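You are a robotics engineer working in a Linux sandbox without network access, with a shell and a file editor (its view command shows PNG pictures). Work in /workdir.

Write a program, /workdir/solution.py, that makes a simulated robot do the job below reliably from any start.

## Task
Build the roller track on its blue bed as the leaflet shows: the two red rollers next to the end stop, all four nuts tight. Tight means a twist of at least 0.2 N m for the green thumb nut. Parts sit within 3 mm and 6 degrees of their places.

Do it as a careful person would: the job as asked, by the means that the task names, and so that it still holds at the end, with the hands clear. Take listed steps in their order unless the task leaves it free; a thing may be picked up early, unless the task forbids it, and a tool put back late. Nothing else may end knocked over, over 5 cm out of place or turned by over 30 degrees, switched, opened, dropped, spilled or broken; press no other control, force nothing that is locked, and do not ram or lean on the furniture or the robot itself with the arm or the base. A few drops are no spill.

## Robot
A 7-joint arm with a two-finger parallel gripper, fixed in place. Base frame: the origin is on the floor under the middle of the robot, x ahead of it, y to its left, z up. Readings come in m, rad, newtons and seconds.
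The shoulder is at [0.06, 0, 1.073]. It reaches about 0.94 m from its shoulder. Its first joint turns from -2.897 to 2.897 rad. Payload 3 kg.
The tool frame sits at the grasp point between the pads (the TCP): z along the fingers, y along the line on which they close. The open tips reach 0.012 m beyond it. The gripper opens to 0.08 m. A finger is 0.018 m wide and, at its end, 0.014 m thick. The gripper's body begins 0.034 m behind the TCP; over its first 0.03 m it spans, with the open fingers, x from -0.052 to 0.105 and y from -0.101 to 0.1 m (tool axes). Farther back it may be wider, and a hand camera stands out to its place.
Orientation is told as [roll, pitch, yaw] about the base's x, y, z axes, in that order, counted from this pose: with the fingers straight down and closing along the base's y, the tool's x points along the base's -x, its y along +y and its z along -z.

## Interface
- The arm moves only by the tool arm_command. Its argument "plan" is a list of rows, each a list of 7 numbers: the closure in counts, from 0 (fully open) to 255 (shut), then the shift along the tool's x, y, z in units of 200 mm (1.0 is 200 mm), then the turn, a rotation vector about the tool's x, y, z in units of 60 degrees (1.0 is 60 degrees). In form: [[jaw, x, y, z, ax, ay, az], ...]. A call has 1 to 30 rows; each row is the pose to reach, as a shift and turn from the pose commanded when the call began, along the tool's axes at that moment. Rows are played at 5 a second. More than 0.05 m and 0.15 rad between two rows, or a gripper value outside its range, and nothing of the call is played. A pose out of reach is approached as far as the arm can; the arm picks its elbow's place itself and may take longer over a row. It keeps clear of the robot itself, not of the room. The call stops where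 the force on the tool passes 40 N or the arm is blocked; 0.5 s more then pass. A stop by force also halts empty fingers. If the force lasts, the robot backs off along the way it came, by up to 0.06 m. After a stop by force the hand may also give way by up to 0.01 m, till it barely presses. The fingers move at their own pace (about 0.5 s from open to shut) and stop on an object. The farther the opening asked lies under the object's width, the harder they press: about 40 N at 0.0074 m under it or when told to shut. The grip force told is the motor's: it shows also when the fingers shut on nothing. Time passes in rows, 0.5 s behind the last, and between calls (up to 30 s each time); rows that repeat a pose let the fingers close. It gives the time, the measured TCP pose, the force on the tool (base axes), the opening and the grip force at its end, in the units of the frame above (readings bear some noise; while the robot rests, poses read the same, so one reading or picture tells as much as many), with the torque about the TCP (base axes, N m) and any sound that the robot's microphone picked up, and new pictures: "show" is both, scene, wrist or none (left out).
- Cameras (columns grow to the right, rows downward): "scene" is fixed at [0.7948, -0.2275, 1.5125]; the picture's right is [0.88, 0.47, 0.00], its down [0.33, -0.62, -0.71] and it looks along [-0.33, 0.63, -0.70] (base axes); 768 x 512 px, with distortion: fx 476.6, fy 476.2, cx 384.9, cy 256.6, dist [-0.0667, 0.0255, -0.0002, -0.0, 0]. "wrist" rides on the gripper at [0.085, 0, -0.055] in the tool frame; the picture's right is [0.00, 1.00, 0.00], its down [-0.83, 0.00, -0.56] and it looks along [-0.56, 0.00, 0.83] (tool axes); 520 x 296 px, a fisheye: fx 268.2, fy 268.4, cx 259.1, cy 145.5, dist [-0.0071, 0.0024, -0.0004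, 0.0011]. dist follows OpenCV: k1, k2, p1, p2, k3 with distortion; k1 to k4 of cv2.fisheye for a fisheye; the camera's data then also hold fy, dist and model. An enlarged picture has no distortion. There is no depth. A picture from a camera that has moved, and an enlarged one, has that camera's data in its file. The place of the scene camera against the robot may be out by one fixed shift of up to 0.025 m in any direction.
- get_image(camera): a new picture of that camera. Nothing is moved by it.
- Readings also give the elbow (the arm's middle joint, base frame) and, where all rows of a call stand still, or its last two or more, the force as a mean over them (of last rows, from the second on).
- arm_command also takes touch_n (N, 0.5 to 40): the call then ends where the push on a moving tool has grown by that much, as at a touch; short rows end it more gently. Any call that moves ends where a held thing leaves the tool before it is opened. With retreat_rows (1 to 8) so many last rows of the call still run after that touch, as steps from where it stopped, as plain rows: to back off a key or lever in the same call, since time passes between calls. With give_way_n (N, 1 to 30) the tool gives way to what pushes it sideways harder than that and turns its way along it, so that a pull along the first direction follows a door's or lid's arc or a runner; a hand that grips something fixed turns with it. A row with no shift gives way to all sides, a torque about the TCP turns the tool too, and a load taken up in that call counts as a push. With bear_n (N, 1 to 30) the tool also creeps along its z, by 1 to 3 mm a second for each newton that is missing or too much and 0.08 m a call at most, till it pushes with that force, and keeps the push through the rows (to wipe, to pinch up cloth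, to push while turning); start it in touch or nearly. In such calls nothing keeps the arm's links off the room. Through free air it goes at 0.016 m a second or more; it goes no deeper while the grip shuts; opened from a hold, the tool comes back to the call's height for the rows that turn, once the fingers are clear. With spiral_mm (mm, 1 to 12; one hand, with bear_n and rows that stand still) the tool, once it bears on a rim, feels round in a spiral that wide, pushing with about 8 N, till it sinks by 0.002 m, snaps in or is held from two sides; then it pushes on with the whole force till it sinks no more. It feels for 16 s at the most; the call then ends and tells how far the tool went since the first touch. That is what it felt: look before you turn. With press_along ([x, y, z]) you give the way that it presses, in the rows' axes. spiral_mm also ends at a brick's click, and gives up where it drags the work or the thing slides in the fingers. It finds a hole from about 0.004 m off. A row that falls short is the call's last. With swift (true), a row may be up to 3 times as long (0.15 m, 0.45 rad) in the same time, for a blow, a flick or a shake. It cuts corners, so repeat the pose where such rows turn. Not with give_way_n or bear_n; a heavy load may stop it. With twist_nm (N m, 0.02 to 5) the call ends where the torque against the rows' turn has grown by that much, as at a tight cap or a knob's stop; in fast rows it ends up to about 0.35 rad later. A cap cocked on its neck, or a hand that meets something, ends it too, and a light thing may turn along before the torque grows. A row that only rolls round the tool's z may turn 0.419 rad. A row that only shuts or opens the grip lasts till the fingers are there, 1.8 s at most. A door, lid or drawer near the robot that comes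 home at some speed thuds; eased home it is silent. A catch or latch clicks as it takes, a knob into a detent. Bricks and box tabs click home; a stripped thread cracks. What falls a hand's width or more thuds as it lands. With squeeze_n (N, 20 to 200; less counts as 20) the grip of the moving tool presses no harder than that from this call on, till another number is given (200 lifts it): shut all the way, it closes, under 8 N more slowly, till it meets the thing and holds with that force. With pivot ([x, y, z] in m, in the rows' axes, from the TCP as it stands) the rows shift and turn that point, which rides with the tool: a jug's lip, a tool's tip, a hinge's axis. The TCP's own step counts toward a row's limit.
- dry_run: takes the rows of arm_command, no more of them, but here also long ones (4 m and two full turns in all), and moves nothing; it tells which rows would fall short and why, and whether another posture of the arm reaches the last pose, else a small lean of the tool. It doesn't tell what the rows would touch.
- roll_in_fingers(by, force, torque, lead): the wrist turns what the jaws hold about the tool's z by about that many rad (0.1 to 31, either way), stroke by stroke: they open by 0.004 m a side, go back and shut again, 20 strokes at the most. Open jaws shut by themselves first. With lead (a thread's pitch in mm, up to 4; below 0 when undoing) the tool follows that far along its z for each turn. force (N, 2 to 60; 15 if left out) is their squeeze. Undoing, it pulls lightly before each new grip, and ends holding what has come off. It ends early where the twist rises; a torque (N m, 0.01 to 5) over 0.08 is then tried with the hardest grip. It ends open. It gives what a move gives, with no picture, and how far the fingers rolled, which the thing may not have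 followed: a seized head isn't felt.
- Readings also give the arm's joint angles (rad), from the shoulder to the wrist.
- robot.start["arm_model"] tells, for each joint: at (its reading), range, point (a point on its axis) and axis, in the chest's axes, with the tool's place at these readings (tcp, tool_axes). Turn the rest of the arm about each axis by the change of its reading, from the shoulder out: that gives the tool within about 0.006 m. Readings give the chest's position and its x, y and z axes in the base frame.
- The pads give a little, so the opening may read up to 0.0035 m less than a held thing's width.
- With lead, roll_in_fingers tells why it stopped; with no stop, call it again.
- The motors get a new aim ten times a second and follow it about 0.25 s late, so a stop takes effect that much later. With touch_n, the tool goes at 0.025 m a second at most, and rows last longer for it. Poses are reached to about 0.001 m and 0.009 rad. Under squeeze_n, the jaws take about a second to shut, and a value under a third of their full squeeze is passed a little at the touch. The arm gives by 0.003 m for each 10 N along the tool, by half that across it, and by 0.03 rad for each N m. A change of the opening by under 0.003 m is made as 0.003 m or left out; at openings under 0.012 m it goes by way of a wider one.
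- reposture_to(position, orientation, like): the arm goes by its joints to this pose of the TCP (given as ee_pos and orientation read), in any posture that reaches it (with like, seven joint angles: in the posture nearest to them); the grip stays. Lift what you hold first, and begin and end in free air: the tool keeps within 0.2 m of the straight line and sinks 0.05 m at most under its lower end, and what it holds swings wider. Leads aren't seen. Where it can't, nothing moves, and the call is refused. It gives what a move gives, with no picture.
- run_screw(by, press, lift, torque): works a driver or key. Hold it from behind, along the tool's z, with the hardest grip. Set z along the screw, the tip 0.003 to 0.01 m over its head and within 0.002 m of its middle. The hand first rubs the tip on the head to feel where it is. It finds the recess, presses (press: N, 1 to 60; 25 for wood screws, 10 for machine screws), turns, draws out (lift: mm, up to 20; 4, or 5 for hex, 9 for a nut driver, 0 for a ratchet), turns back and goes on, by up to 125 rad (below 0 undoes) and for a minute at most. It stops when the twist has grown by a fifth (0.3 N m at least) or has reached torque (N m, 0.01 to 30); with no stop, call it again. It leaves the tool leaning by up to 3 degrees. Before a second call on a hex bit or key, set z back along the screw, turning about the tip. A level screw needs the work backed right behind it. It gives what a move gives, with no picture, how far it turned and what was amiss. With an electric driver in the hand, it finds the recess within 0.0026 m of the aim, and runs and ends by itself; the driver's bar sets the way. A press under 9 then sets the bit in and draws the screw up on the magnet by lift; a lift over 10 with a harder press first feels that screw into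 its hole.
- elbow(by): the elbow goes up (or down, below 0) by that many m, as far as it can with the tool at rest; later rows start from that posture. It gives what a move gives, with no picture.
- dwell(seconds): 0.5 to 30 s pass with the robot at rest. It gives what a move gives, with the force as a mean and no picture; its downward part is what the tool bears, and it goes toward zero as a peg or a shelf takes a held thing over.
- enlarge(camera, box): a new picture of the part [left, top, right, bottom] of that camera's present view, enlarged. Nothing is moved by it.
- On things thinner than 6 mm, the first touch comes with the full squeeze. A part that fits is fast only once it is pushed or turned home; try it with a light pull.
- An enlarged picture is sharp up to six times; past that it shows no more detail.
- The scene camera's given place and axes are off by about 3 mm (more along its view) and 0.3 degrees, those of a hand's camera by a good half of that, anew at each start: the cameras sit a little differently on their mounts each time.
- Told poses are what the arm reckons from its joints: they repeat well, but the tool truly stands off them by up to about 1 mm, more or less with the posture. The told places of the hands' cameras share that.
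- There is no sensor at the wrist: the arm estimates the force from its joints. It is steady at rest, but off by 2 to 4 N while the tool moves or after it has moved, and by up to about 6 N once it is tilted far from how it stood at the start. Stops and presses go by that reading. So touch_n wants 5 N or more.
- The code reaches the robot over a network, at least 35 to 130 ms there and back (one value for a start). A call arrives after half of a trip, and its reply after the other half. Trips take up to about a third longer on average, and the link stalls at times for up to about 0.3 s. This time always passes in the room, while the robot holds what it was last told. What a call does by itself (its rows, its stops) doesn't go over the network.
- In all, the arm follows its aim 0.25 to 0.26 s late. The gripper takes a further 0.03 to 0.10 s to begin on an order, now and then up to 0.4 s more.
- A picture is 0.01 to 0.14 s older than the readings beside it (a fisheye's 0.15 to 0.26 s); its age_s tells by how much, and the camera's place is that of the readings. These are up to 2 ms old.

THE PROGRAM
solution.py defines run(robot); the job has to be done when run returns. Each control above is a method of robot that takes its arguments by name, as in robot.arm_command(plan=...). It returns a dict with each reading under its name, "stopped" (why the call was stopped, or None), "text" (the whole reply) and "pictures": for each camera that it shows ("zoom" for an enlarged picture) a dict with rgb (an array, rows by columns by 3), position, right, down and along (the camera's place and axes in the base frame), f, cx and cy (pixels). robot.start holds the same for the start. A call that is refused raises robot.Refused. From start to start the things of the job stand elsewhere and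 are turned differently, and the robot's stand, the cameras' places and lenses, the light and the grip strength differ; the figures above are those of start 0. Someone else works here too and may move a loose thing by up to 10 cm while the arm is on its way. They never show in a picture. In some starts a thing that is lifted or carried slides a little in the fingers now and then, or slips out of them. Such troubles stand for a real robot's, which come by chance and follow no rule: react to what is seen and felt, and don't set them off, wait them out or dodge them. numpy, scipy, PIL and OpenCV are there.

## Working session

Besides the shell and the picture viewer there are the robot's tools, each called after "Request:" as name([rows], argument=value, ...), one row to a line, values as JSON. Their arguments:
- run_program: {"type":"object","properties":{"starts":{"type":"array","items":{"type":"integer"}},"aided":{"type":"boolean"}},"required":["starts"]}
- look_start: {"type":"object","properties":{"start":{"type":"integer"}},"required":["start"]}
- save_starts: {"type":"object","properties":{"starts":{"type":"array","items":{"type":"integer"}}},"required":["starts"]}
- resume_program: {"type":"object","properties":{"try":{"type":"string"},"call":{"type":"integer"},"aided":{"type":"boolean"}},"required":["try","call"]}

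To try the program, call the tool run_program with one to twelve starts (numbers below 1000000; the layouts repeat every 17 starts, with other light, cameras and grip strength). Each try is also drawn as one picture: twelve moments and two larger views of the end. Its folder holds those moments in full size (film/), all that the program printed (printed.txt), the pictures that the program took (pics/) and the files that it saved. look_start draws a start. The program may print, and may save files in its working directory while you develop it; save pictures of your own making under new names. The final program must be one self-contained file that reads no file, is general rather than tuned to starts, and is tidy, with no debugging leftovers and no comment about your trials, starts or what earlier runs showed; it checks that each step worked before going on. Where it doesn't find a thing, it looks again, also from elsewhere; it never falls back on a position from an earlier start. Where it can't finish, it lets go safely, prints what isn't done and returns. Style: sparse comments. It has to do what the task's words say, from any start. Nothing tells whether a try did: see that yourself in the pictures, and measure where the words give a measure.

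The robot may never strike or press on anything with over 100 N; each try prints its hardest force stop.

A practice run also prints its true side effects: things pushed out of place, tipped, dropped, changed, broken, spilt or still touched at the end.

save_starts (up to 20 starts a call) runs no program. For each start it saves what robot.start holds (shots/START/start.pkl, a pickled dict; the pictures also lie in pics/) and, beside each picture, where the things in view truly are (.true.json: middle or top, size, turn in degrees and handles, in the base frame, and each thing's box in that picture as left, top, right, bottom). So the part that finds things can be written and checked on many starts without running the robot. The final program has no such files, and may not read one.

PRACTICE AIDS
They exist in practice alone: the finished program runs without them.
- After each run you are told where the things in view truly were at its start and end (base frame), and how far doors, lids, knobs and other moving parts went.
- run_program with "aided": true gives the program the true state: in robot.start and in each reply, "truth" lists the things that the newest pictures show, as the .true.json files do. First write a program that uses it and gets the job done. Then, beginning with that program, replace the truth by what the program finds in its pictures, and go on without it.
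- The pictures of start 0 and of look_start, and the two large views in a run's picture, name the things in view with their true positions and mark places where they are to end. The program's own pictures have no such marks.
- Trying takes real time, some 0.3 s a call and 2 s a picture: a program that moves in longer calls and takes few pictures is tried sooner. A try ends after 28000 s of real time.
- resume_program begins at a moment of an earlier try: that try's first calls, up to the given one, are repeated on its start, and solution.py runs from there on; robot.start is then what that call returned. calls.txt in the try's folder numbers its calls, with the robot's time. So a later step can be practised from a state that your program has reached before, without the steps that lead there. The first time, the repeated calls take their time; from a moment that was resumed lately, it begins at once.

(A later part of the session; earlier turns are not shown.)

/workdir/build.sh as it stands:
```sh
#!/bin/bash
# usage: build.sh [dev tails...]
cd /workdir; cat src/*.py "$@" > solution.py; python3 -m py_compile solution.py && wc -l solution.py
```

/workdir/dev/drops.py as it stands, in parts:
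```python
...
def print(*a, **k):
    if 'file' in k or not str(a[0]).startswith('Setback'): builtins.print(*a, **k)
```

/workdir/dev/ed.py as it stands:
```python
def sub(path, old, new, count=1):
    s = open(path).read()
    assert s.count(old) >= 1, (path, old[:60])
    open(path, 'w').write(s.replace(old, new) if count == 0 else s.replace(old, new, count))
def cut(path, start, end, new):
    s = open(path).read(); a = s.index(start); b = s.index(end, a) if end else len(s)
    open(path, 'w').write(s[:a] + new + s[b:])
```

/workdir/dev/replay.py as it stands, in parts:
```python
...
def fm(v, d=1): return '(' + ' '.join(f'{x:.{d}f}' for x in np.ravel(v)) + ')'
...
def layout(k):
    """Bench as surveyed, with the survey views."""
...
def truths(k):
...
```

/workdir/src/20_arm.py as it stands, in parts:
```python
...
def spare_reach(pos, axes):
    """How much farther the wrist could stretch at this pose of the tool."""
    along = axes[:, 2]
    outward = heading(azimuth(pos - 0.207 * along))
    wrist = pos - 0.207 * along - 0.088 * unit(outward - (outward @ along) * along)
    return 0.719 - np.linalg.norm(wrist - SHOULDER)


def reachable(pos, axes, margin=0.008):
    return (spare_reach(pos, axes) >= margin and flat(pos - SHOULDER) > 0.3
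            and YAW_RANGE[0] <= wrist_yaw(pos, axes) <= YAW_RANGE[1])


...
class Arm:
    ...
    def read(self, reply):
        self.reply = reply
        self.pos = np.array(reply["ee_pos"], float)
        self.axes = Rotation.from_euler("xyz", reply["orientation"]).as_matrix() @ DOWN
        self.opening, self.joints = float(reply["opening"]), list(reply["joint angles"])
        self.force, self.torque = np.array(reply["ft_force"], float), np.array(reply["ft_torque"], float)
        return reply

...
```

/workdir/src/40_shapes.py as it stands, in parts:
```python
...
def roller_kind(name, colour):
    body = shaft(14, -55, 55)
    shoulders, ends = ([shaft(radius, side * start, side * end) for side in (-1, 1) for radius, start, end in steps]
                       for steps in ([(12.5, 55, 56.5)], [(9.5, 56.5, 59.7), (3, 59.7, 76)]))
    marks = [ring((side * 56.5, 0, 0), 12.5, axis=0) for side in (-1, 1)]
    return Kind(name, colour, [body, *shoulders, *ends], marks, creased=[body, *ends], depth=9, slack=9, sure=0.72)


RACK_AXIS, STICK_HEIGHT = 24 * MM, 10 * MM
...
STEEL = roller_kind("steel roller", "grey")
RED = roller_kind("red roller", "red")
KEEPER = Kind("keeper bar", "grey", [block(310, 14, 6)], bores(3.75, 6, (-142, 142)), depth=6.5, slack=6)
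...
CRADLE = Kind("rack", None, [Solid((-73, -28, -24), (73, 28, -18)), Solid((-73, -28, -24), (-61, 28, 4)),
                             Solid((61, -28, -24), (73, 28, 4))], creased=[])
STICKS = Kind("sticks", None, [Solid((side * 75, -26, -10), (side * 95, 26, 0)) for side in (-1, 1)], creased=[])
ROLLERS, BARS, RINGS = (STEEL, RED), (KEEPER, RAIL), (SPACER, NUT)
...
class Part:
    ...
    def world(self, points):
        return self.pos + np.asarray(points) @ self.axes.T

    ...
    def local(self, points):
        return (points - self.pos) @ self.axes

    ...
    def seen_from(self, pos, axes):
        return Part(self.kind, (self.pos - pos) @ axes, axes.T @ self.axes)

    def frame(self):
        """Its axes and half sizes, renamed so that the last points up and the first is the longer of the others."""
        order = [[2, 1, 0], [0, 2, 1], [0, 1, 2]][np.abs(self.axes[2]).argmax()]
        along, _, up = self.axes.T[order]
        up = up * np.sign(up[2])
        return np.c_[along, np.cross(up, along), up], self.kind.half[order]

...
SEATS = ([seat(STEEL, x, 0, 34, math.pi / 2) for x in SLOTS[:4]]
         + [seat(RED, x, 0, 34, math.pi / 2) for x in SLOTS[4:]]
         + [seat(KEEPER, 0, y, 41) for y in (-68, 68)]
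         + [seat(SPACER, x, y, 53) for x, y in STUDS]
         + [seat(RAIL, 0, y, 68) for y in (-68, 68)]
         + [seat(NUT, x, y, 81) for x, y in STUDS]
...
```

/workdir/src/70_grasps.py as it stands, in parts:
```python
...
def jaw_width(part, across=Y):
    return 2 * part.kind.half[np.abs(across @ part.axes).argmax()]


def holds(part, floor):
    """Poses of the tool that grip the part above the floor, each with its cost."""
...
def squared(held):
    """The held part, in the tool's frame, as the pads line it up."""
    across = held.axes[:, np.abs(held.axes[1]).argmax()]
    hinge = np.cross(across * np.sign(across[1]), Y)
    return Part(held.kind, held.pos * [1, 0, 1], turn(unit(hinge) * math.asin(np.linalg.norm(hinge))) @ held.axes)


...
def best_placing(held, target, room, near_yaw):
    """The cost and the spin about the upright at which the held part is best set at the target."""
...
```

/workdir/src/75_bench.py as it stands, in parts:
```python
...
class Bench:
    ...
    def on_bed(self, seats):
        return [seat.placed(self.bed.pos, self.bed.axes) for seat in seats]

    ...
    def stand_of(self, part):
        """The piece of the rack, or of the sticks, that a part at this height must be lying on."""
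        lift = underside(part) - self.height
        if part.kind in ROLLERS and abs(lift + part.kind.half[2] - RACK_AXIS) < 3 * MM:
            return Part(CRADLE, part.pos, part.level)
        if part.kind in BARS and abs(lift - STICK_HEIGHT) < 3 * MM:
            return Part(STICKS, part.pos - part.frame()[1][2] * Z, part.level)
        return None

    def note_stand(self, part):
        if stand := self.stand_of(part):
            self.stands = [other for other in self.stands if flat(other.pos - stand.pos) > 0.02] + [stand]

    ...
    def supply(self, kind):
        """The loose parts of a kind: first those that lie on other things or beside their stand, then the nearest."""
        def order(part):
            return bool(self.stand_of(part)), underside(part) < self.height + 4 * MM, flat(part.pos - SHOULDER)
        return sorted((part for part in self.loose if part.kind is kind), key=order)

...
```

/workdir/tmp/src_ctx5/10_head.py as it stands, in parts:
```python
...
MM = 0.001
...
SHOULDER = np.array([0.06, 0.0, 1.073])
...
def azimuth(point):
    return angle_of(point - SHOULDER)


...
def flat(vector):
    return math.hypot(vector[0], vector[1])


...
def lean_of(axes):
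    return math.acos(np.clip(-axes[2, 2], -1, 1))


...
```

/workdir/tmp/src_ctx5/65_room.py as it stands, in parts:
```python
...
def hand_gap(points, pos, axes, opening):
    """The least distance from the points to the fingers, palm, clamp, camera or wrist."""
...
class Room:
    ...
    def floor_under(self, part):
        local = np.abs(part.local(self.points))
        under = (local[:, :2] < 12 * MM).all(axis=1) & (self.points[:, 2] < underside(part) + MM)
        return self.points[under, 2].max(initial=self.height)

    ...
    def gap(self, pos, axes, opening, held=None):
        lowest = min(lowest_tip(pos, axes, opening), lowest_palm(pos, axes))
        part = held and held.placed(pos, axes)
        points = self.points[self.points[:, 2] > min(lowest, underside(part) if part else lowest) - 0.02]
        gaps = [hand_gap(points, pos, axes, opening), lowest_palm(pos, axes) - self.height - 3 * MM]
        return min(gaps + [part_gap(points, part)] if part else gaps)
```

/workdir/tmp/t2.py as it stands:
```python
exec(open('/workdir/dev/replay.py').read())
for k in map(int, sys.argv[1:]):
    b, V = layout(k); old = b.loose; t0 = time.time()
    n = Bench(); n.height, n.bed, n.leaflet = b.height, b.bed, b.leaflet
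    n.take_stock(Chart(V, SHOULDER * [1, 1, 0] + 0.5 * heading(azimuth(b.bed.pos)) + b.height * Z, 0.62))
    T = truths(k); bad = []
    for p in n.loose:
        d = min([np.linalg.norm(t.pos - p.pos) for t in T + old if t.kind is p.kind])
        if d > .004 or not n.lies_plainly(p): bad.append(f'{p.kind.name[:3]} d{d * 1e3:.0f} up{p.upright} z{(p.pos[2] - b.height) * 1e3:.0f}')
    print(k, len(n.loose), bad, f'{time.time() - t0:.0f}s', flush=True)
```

```bash
cd /workdir && cat dev/replay.py | head -60; diff <(sed -n '/^def holds/,/^def finger_tips\|^def squared/p' tmp/src_ctx4/70_grasps.py) <(sed -n '/^def holds/,/^def finger_tips/p' src/70_grasps.py)
```

```text
import pickle, glob, sys, time, os
exec(''.join(open(f).read() for f in sorted(glob.glob('/workdir/src/*.py'))))
np.set_printoptions(precision=2, suppress=True, linewidth=200)
KINDS = {k.name: k for k in (BED, STEEL, RED, KEEPER, RAIL, SPACER, NUT, STOP, LEAFLET, CRADLE, STICKS)}
def fm(v, d=1): return '(' + ' '.join(f'{x:.{d}f}' for x in np.ravel(v)) + ')'
def unpack(t):
    if t[0] == 'hand': return Part(hand_kind(round(abs(t[3]) / MM * 2) / 2 if t[3] > 0 else round((abs(t[3]) / MM - 15) * 2) / 2), t[1], t[2])
    if t[0][-1] == '!': return Part(KINDS[t[0][:-1]], t[1], t[2] @ turn(math.pi / 2 * X))
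    return Part(KINDS[t[0]], t[1], t[2])
def records(run, whos=None):
    rgb = {}
    with open(f'/workdir/runs/{run}/fits.pkl', 'rb') as f:
        while True:
            try: r = pickle.load(f)
            except Exception: return
            if r[0] == 'rgb': rgb[r[1]] = r[2]; continue
            _, call, who, part, views, free, others, res, q, truth = r
            if whos and not who.startswith(whos): continue
            V = []
            for d in views:
                v = View.__new__(View); v.__dict__.update(d); v.rgb = cv2.imdecode(rgb[d['key']], 1); v.blinds = [unpack(b) for b in d['blinds']]; V.append(v)
            yield dict(call=call, who=who, part=unpack(part), views=V, free=free, others=[unpack(o) for o in others], res=unpack(res), q=q, truth=truth)
def overlay(view, parts, others=(), s=1, dots=True):
    im = np.ascontiguousarray(np.clip(view.rgb[..., ::-1] * (110 / max(view.rgb.mean(), 40)), 0, 255).astype(np.uint8))
    if s != 1: im = cv2.resize(im, None, fx=s, fy=s, interpolation=cv2.INTER_CUBIC)
    for p in parts if dots else []:
        e = p.outline(view, [o for o in others if o is not p], 250)
        if not len(e): continue
        px, n, c = match_edges(view, p, e, .6e-3); q = view.project(p.world(e[:, :3]))
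        ok = (np.linalg.norm(px - q, axis=1) < 2 * np.maximum(.2e-3 / view.pixel_size(p.world(e[:, :3])), .7)) & (c > .1)
        for (x, y), o in zip(q, ok): cv2.circle(im, (int(((x + .5) * s - .5) * 16), int(((y + .5) * s - .5) * 16)), 12, (0, 255, 0) if o else (0, 0, 255), -1, cv2.LINE_AA, 4)
    return im
def mont(ims, cols, path='/workdir/tmp/a.png'):
    h = max(i.shape[0] for i in ims); w = max(i.shape[1] for i in ims); rows = -(-len(ims) // cols)
    out = np.zeros((rows * h, cols * w, 3), np.uint8)
    for k, i in enumerate(ims): out[k // cols * h:k // cols * h + i.shape[0], k % cols * w:k % cols * w + i.shape[1]] = i
    cv2.imwrite(path, out)
import json
def layout(k):
    """Bench as surveyed, with the survey views."""
    d = glob.glob(f'/workdir/runs/0[12][90]_start{340 + k}')[0]
    s = pickle.load(open(d + '/bench.pkl', 'rb')); rgb = {}
    with open(d + '/fits.pkl', 'rb') as f:
        while True:
            try: r = pickle.load(f)
            except Exception: break
            if r[0] == 'rgb': rgb[r[1]] = r[2]
    V = []
    for e in s['views']:
        v = View.__new__(View); v.__dict__.update(e); v.rgb = cv2.imdecode(rgb[e['key']], 1); v.blinds = [unpack(b) for b in e['blinds']]; V.append(v)
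    b = Bench(); b.height = s['height']; b.bed = unpack(s['bed']); b.leaflet = unpack(s['leaflet']); b.loose = [unpack(p) for p in s['loose']]
    return b, V
def truths(k):
    T = json.load(open(f'/workdir/shots/{k}/pics/000_scene.true.json')); T = T if isinstance(T, list) else T['things']
    out = []
    for t in T:
        kind = [v for n, v in {'steel': STEEL, 'red': RED, 'keeper': KEEPER, 'rail': RAIL, 'spacer': SPACER, 'stop': STOP, 'nut': NUT, 'bed': BED}.items() if n in t['name']]
        if not kind: continue
        y = math.radians(t['yaw'] + (90 if kind[0] in (STEEL, RED, STOP) else 0)); p = np.array(t['centre'], float)
        if kind[0] is BED: p[2] = .74; p -= .0162 * heading(y)
3,15c3,22
<     kind = part.kind
<     ends = (0.0,) if is_upright(part) else (0.0, math.pi)
<     rolls = both_ways(8, 15, 20, 24, 27, 30) if kind in ROLLERS else [0.0]
<     slides = both_ways(10, 20) if kind in ROLLERS else both_ways(25, 50) if kind is RAIL else [0.0]
<     backs = (0, 3, 6) if kind is KEEPER else (0,)
<     for end, yaw, roll, pitch in itertools.product(ends, spins(kind), rolls, both_ways(10, 20, 30, 45)):
<         axes = part.axes @ turn(end * X) @ tool_axes(yaw, math.radians(roll), math.radians(pitch))
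<         if lean_of(axes) <= MOST_LEAN and (roll or abs(axes[2, 1]) < 0.2):
<             for slide, back in itertools.product(slides, backs):
<                 pos = part.at(slide, 0, 0) + (kind.depth - (12 + back) * MM) * axes[:, 2]
<                 sunk = max(0.0, floor + 1.5 * MM - lowest_tip(pos, axes, kind.width + kind.slack))
<                 cost = (roll / 25) ** 2 + (pitch / 18) ** 2 + abs(pitch) / 10 * (kind in BARS) + abs(slide) / 20 + back / 2
<                 yield cost + sunk / (10 * MM), pos + sunk / axes[2, 2] * axes[:, 2], axes
---
>     kind, (frame, half) = part.kind, part.frame()
>     rolls = both_ways(8, 15, 20, 24, 27, 30, 38, 45) if kind in ROLLERS else [0.0]
>     slides = both_ways(*{STEEL: (10, 20, 35), RED: (10, 20, 35), RAIL: (25, 50), KEEPER: (23, 46), STOP: (20, 40)}.get(kind, (4,)))
>     yaws = np.arange(24) * math.pi / 12 if part.round else np.arange(4) * math.pi / 2
>     curved = kind in ROLLERS or (kind in RINGS and not part.round)
>     most_back = kind.depth + (1 * MM if curved else min(half[2], 10 * MM) - 2.5 * MM)
>     for yaw, roll, pitch in itertools.product(yaws, rolls, both_ways(10, 20, 30, 45)):
>         axes = frame @ tool_axes(yaw, math.radians(roll), math.radians(pitch))
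>         width, along = jaw_width(part, axes[:, 1]), frame @ heading(yaw)
>         if lean_of(axes) > MOST_LEAN or width > 0.065:
>             continue
>         for slide, back in itertools.product(slides, (0, 3, 6, 9)):
>             if abs(slide) * MM < jaw_width(part, along) / 2 - 2 * MM and not (slide and part.round):
>                 middle = part.pos + slide * MM * along + max(0.0, half[2] - 10 * MM) * (kind is STOP) * frame[:, 2]
>                 pos = middle + (kind.depth - (12 + back) * MM) * axes[:, 2]
>                 sunk = max(0.0, floor + 1.5 * MM - lowest_tip(pos, axes, width + kind.slack)) / -axes[2, 2]
>                 cost = (roll / 25) ** 2 + (pitch / 18) ** 2 + abs(pitch) / 10 * (kind in BARS) + sunk / (10 * MM)
>                 cost += abs(slide) / (8 if kind is KEEPER else 20) + back / (2 if kind is KEEPER else 0.75)
>                 if back * MM + sunk <= most_back + 9 * MM * abs(math.sin(math.radians(pitch))) * (not curved):
>                     yield cost, pos - sunk * axes[:, 2], axes
18c25
< def squared(held):
---
> def finger_tips(pos, axes, opening):
```

```bash
cd /workdir && cat > tmp/t30.py <<'E'
exec(open('/workdir/dev/replay.py').read())
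k=int(sys.argv[1])
b, V = layout(k)
for p in b.loose:
    if p.kind is STEEL:
        t = min([t for t in truths(k) if t.kind is STEEL], key=lambda t: flat(t.pos - p.pos)); p.pos, p.axes = t.pos, t.axes
    b.note_stand(p)
for s in SEATS[:3]:
    b.built.append(s); b.loose.remove(b.supply(s.kind)[0])
p=b.supply(STEEL)[0]
print(flat(p.pos-SHOULDER), p.pos, math.degrees(p.yaw), math.degrees(azimuth(p.pos)), b.bed.local(p.pos)*1e3)
[target]=b.on_bed([SEATS[3]])
room=b.room(p.pos,p); there=b.room(target.pos,p)
rows=[]
for cost,pos,axes in holds(p, room.floor_under(p)):
    sr=spare_reach(pos,axes)
    if sr>0.0 and reachable(pos,axes,0.0):
        g=[room.gap(pos+o,axes,jaw_width(p,axes[:,1])+p.kind.slack)*1e3 for o in (0*Z,-.02*axes[:,2],-.05*axes[:,2],.015*Z,.04*Z)]
        if min(g)>-1:
            held=squared(p.seen_from(pos,axes))
            rows.append((cost,sr*1e3,math.degrees(lean_of(axes)),g,held.pos*1e3,best_placing(held,target,there,1.0)[0], hand_gap(p.world(p.kind.cloud),pos,axes,.2)*1e3))
for r in sorted(rows,key=lambda r:r[0])[:25]: print(fm(r[:3]),fm(r[3]),fm(r[4]),fm(r[5:]))
print(len(rows))
E
python3 tmp/t30.py 0; grep -h "grip " runs/023_start391/log.txt | head -8;  grep -h "grip " runs/024_start408/log.txt | head -12
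```

```text
0.8861433292645158 [0.35 0.84 0.76] -40.99999999999999 70.82895746552029 [-326.45   56.38   24.5 ]
0
[60]   inspect_grip steel  z113 q0.91 d(0.5 -0.1 -0.3) r(-0.0 -0.0 0.0) E(-1.1 -0.1 -0.9)
[60] grip lean0 yaw1.0 held(-0.3 -0.1 2.9) op26.9 grip42
[66]   inspect_grip steel  z113 q0.92 d(0.3 -0.0 0.2) r(-0.0 -0.5 0.0) E(-0.7 -0.5 -0.8)
[89]   inspect_grip steel  z113 q0.90 d(0.1 0.1 -0.2) r(0.0 -0.5 -0.1) E(-0.7 0.6 -0.9)
[89] grip lean0 yaw1.1 held(-0.6 0.1 3.1) op26.9 grip42
[95]   inspect_grip steel  z113 q0.93 d(0.1 0.1 0.2) r(0.0 -0.2 -0.1) E(-0.6 -0.3 0.2)
[118]   inspect_grip steel  z112 q0.87 d(0.5 -0.0 -0.5) r(-0.0 0.1 0.0) E(-1.0 -0.5 -0.6)
[118] grip lean0 yaw1.1 held(-0.5 -0.0 3.3) op26.9 grip42
[60]   inspect_grip steel  z113 q0.88 d(0.4 -0.0 -0.2) r(0.0 -0.5 0.0) E(-0.1 0.2 -1.3)
[60] grip lean0 yaw1.0 held(-0.7 -0.0 3.1) op26.9 grip41
[66]   inspect_grip steel  z113 q0.91 d(-0.1 0.0 0.6) r(-0.0 -0.5 0.1) E(-0.6 -0.1 -0.9)
[90]   inspect_grip steel  z113 q0.86 d(0.2 0.1 -0.3) r(-0.0 -0.5 -0.0) E(-0.0 0.6 -1.0)
[90] grip lean0 yaw1.1 held(-0.3 0.1 3.6) op26.9 grip41
[96]   inspect_grip steel  z113 q0.91 d(-0.0 0.0 0.2) r(-0.0 -0.2 -0.0) E(-0.7 0.0 -1.1)
[122]   inspect_grip steel  z113 q0.90 d(0.4 0.1 -0.4) r(-0.0 -0.5 -0.1) E(-0.2 0.2 -1.1)
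[122] grip lean0 yaw1.1 held(-0.4 0.1 4.0) op26.9 grip41
[128]   inspect_grip steel  z113 q0.90 d(0.1 0.1 0.3) r(0.0 -0.3 -0.1) E(-0.7 -0.1 -0.9)
[155]   inspect_grip red ro z112 q0.90 d(0.2 0.2 -0.8) r(0.0 -0.1 -0.2) E(-0.8 0.9 -1.6)
[155] grip lean20 yaw1.2 held(-0.6 0.2 7.4) op26.9 grip41
[174]   inspect_grip steel  z112 q0.88 d(0.2 0.1 -1.1) r(-0.0 0.5 -0.0) E(-0.4 0.6 -1.5)
```

```bash
cd /workdir && grep -h "grip lean\|fill\|aside\|make_room\|TROUB" runs/023_start391/log.txt | head -20;  grep -h "grip lean\|fill\|aside\|make_room\|TROUB" runs/024_start408/log.txt | head -20; cat > tmp/t31.py <<'E'
exec(open('/workdir/tmp/t30.py').read().split('rows=[]')[0])
print([ (q.kind.name, fm(p.local(q.pos)*1e3,0)) for q in b.loose if q.kind in ROLLERS])
rows=[]
for cost,pos,axes in holds(p, room.floor_under(p)):
    sr=spare_reach(pos,axes)
    if sr>0.0 and reachable(pos,axes,0.0):
        out=[]
        for w in ([], [q for q in b.loose if q.kind is RED]):
            room=b.room(p.pos,p,*w)
            out.append(min(room.gap(pos+o,axes,jaw_width(p,axes[:,1])+p.kind.slack)*1e3 for o in (0*Z,-.02*axes[:,2],-.05*axes[:,2],.015*Z,.04*Z)))
        held=squared(p.seen_from(pos,axes))
        if out[1]>0: rows.append((cost,sr*1e3,math.degrees(lean_of(axes)),out,held.pos*1e3,best_placing(held,target,there,1.0)[0], hand_gap(p.world(p.kind.cloud),pos,axes,.2)*1e3))
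for r in sorted(rows,key=lambda r:r[0])[:25]: print(fm(r[:3]),fm(r[3]),fm(r[4]),fm(r[5:]))
print(len(rows))
E
python3 tmp/t31.py 0
```

```text
[50] fill steel roller (-115 0 34) real744
[60] grip lean0 yaw1.0 held(-0.3 -0.1 2.9) op26.9 grip42
[79]   is_filled steel  z33 q0.82 d(0.3 -0.0 -0.7) r(0.0 -0.5 -0.1) E(-0.3 -0.4 -0.4)
[79] fill steel roller (-69 0 34) real821
[89] grip lean0 yaw1.1 held(-0.6 0.1 3.1) op26.9 grip42
[108]   is_filled steel  z33 q0.83 d(0.0 -0.3 -0.1) r(-0.0 -0.4 -0.2) E(-0.7 -0.3 -0.2)
[108] fill steel roller (-23 0 34) real883
[118] grip lean0 yaw1.1 held(-0.5 -0.0 3.3) op26.9 grip42
[137]   is_filled steel  z33 q0.84 d(0.9 -0.1 -0.2) r(0.0 -0.3 -0.0) E(-0.3 0.1 0.1)
[137] fill steel roller (23 0 34) real956
[140] move_aside red roller (315 793 763) real976
[150] grip lean20 yaw1.2 held(-0.4 -0.0 7.8) op26.9 grip41
[166] grip lean31 yaw1.2 held(-20.0 0.1 18.1) op26.6 grip42
[186]   is_filled steel  z33 q0.85 d(0.6 0.3 -0.1) r(0.0 -0.3 -0.1) E(-0.7 -0.5 0.0)
[186] fill red roller (69 0 34) real1067
[196] grip lean0 yaw1.0 held(-0.8 0.0 3.0) op26.9 grip42
[216]   is_filled red ro z33 q0.82 d(-0.3 -0.1 -0.3) r(0.0 -0.4 -0.2) E(-0.6 -0.6 -0.2)
[216] fill red roller (115 0 34) real1126
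[226] grip lean0 yaw1.1 held(-0.9 0.0 4.0) op26.9 grip42
[246]   is_filled red ro z33 q0.83 d(-0.2 0.1 -0.1) r(-0.0 -0.3 0.0) E(-0.7 -0.2 0.0)
[50] fill steel roller (-115 0 34) real825
[60] grip lean0 yaw1.0 held(-0.7 -0.0 3.1) op26.9 grip41
[80]   is_filled steel  z32 q0.82 d(1.4 0.5 -0.6) r(0.0 -0.2 -0.2) E(-0.6 -0.1 -1.1)
[80] fill steel roller (-69 0 34) real922
[90] grip lean0 yaw1.1 held(-0.3 0.1 3.6) op26.9 grip41
[109]   is_filled steel  z32 q0.81 d(0.3 0.5 -0.2) r(0.0 -0.3 -0.1) E(-1.1 -0.2 -0.7)
[109] fill steel roller (-23 0 34) real1041
[122] grip lean0 yaw1.1 held(-0.4 0.1 4.0) op26.9 grip41
[142]   is_filled steel  z32 q0.84 d(0.8 0.4 -0.2) r(-0.0 -0.2 -0.1) E(-1.1 -0.1 -0.7)
[142] fill steel roller (23 0 34) real1160
[145] make_room steel roller (350 836 763) steel roller (523 529 772) real1182
[145] move_aside red roller (312 794 763) real1183
[155] grip lean20 yaw1.2 held(-0.6 0.2 7.4) op26.9 grip41
[174] grip lean31 yaw1.2 held(-9.3 0.1 17.5) op26.2 grip41
[196]   is_filled steel  z32 q0.83 d(0.7 0.2 -0.2) r(-0.0 -0.2 -0.1) E(-1.4 0.1 -0.6)
[196] fill red roller (69 0 34) real1314
[206] grip lean0 yaw1.0 held(0.1 0.1 4.2) op26.9 grip41
[225]   is_filled red ro z32 q0.87 d(0.5 -0.0 -0.4) r(0.0 -0.4 0.0) E(-1.2 0.9 -1.0)
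[225] fill red roller (115 0 34) real1412
[236] grip lean0 yaw1.1 held(-0.8 0.0 3.8) op26.9 grip41
0.8861433292645158 [0.35 0.84 0.76] -40.99999999999999 70.82895746552029 [-326.45   56.38   24.5 ]
[('red roller', '(-0 -224 0)'), ('red roller', '(1 -56 0)'), ('steel roller', '(0 0 0)')]
(2.9 0.9 28.7) (-5.9 1.1) (-9.8 0.0 13.6) (2.6 24.3)
(3.3 2.0 30.0) (-8.3 1.3) (-20.0 -0.0 12.0) (2.6 32.0)
(3.4 4.3 28.7) (-6.1 1.4) (-19.7 0.0 15.3) (2.6 26.0)
(3.6 1.0 27.0) (-6.5 0.5) (-35.0 0.0 10.3) (2.6 30.3)
(6.6 0.9 28.7) (-5.9 1.1) (-9.8 0.0 13.6) (2.6 24.3)
(7.0 2.0 30.0) (-8.3 1.3) (-20.0 0.0 12.0) (2.6 32.0)
(7.1 4.3 28.7) (-6.1 1.4) (-19.7 0.0 15.3) (2.6 26.0)
(7.3 1.0 27.0) (-6.5 0.5) (-35.0 -0.0 10.3) (2.6 30.3)
(10.3 0.9 28.7) (-5.9 1.1) (-9.8 -0.0 13.6) (2.6 24.3)
(10.7 2.0 30.0) (-8.3 1.3) (-20.0 0.0 12.0) (2.6 32.0)
(10.8 4.3 28.7) (-6.1 1.4) (-19.7 -0.0 15.3) (2.6 26.0)
(11.0 1.0 27.0) (-6.5 0.5) (-35.0 0.0 10.3) (2.6 30.3)
(14.0 0.9 28.7) (-5.8 1.2) (-9.8 -0.0 13.7) (2.6 24.4)
(14.4 2.0 30.0) (-8.3 1.3) (-20.0 -0.0 12.0) (2.6 32.0)
(14.5 4.4 28.7) (-6.0 1.6) (-19.7 -0.0 15.5) (2.6 26.2)
(14.9 2.1 27.0) (-5.4 1.2) (-35.0 -0.0 12.0) (2.6 32.0)
16
```

```bash
cd /workdir && cat > tmp/e1.py <<'E'
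exec(open('/workdir/dev/ed.py').read())
sub('src/40_shapes.py', 'depth=9, slack=9, sure=0.72', 'depth=9, slack=7, sure=0.72')
sub('src/70_grasps.py', '''    most_back = kind.depth + (1 * MM if curved else min(half[2], 10 * MM) - 2.5 * MM)
''', '''    most_back = kind.depth + (0.2 * half[2] if curved else min(half[2], 10 * MM) - 2.5 * MM)
''')
sub('src/70_grasps.py', '''                cost += abs(slide) / (8 if kind is KEEPER else 20) + back / (2 if kind is KEEPER else 0.75)
''', '''                cost += abs(slide) / (8 if kind is KEEPER else 20) + back / (2 if kind is KEEPER else 0.75)
                cost += curved * max(0.0, back + (sunk - kind.depth) / MM)
''')
E
python3 tmp/e1.py; python3 tmp/t31.py 0 | head -12; (OMP_NUM_THREADS=1 timeout 560 python3 dev/mock.py 0 4 > tmp/mockA.txt 2>&1 &) ; OMP_NUM_THREADS=1 timeout 560 python3 dev/mock.py 3 6 > tmp/mockB.txt 2>&1; sleep 15; cat tmp/mockA.txt tmp/mockB.txt | sort | uniq
```

```text
0.8861433292645158 [0.35 0.84 0.76] -40.99999999999999 70.82895746552029 [-326.45   56.38   24.5 ]
[('red roller', '(-0 -224 0)'), ('red roller', '(1 -56 0)'), ('steel roller', '(0 0 0)')]
(2.8 0.5 28.7) (-5.5 1.4) (-9.8 -0.0 13.1) (2.6 23.8)
(3.3 1.6 30.0) (-7.5 1.2) (-20.0 -0.0 11.4) (2.6 31.4)
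(3.3 4.0 28.7) (-5.5 1.1) (-19.7 -0.0 14.8) (2.6 25.5)
(3.6 0.7 27.0) (-5.6 0.4) (-35.0 0.0 9.8) (2.6 29.8)
(3.7 2.9 31.5) (-7.4 1.2) (0.0 -0.0 13.0) (2.6 25.1)
(4.2 6.5 31.5) (-7.3 1.3) (-9.8 -0.0 14.7) (2.6 25.4)
(4.3 2.2 33.1) (-5.6 1.1) (-0.0 0.0 12.9) (2.6 18.4)
(4.7 10.0 31.5) (-7.3 0.9) (-19.7 -0.0 16.5) (2.6 27.1)
(4.8 5.5 33.1) (-5.5 0.2) (-9.4 0.0 16.3) (2.6 18.4)
(6.5 7.8 35.5) (-7.4 1.2) (-0.0 -0.0 14.7) (2.6 19.4)
0  19 calls579 reach5 ASIDE-red red:L20g1.4 ste:L31g1.3 spa:L30g11.4 45s
3  19 calls554 reach5 ste:L33g1.4 47s
4  19 calls584 reach6 ste:L18g1.0 spa:L20g21.3 ASIDE-end spa:L30g2.5 thu:L20g14.2 thu:L30g24.0 58s
6  19 calls560 reach5 ste:L22g2.6 59s
```

```bash
cd /workdir && cat > tmp/e1.py <<'E'
exec(open('/workdir/dev/ed.py').read())
sub('src/75_bench.py', '''            return Part(CRADLE, part.pos, part.level)''', '''            return Part(CRADLE, np.array([*part.pos[:2], self.height + RACK_AXIS]), part.level)''')
sub('src/75_bench.py', '''            return Part(STICKS, part.pos - part.frame()[1][2] * Z, part.level)''', '''            return Part(STICKS, np.array([*part.pos[:2], self.height + STICK_HEIGHT]), part.level)''')
E
grep -n "Part(CRADLE\|Part(STICKS" src/75_bench.py; python3 tmp/e1.py; grep -n "Part(CRADLE\|Part(STICKS" src/75_bench.py; python3 tmp/t31.py 0 | head -12; (OMP_NUM_THREADS=1 timeout 500 python3 tmp/t2.py 0 3 13 > tmp/mockA.txt 2>&1 &) ; OMP_NUM_THREADS=1 timeout 500 python3 tmp/t2.py 4 10 16 > tmp/mockB.txt 2>&1; sleep 20; cat tmp/mockA.txt tmp/mockB.txt
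```

```text
169:            return Part(CRADLE, part.pos, part.level)
171:            return Part(STICKS, part.pos - part.frame()[1][2] * Z, part.level)
169:            return Part(CRADLE, np.array([*part.pos[:2], self.height + RACK_AXIS]), part.level)
171:            return Part(STICKS, np.array([*part.pos[:2], self.height + STICK_HEIGHT]), part.level)
0.8861433292645158 [0.35 0.84 0.76] -40.99999999999999 70.82895746552029 [-326.45   56.38   24.5 ]
[('red roller', '(-0 -224 0)'), ('red roller', '(1 -56 0)'), ('steel roller', '(0 0 0)')]
(2.8 0.6 28.7) (-5.5 1.4) (-9.8 0.0 13.2) (2.6 23.9)
(3.3 1.7 30.0) (-7.4 1.2) (-20.0 -0.0 11.6) (2.6 31.6)
(3.3 4.1 28.7) (-5.4 1.1) (-19.7 0.0 15.0) (2.6 25.6)
(3.6 0.8 27.0) (-5.5 0.4) (-35.0 0.0 9.9) (2.6 30.0)
(3.9 3.0 31.5) (-7.4 1.2) (0.0 -0.0 13.2) (2.6 25.2)
(4.4 6.6 31.5) (-7.1 1.4) (-9.8 -0.0 14.9) (2.6 25.6)
(4.5 2.3 33.1) (-5.6 1.1) (0.0 0.0 13.1) (2.6 18.4)
(4.9 10.1 31.5) (-7.3 0.9) (-19.7 -0.0 16.6) (2.6 27.3)
(5.0 5.7 33.1) (-5.5 0.1) (-9.4 0.0 16.5) (2.6 18.6)
(6.5 0.6 28.7) (-5.5 1.4) (-9.8 0.0 13.2) (2.6 23.9)
0 19 [] 57s
3 19 [] 53s
13 19 ['gui d0 upTrue z17'] 47s
4 19 [] 55s
10 19 ['gui d0 upFalse z7'] 46s
16 19 ['gui d0 upTrue z16'] 55s
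```

```bash
cd /workdir && ./build.sh dev/log.py && rm -rf tmp/src_026 && cp -r src tmp/src_026
```

```text
1988 solution.py
```

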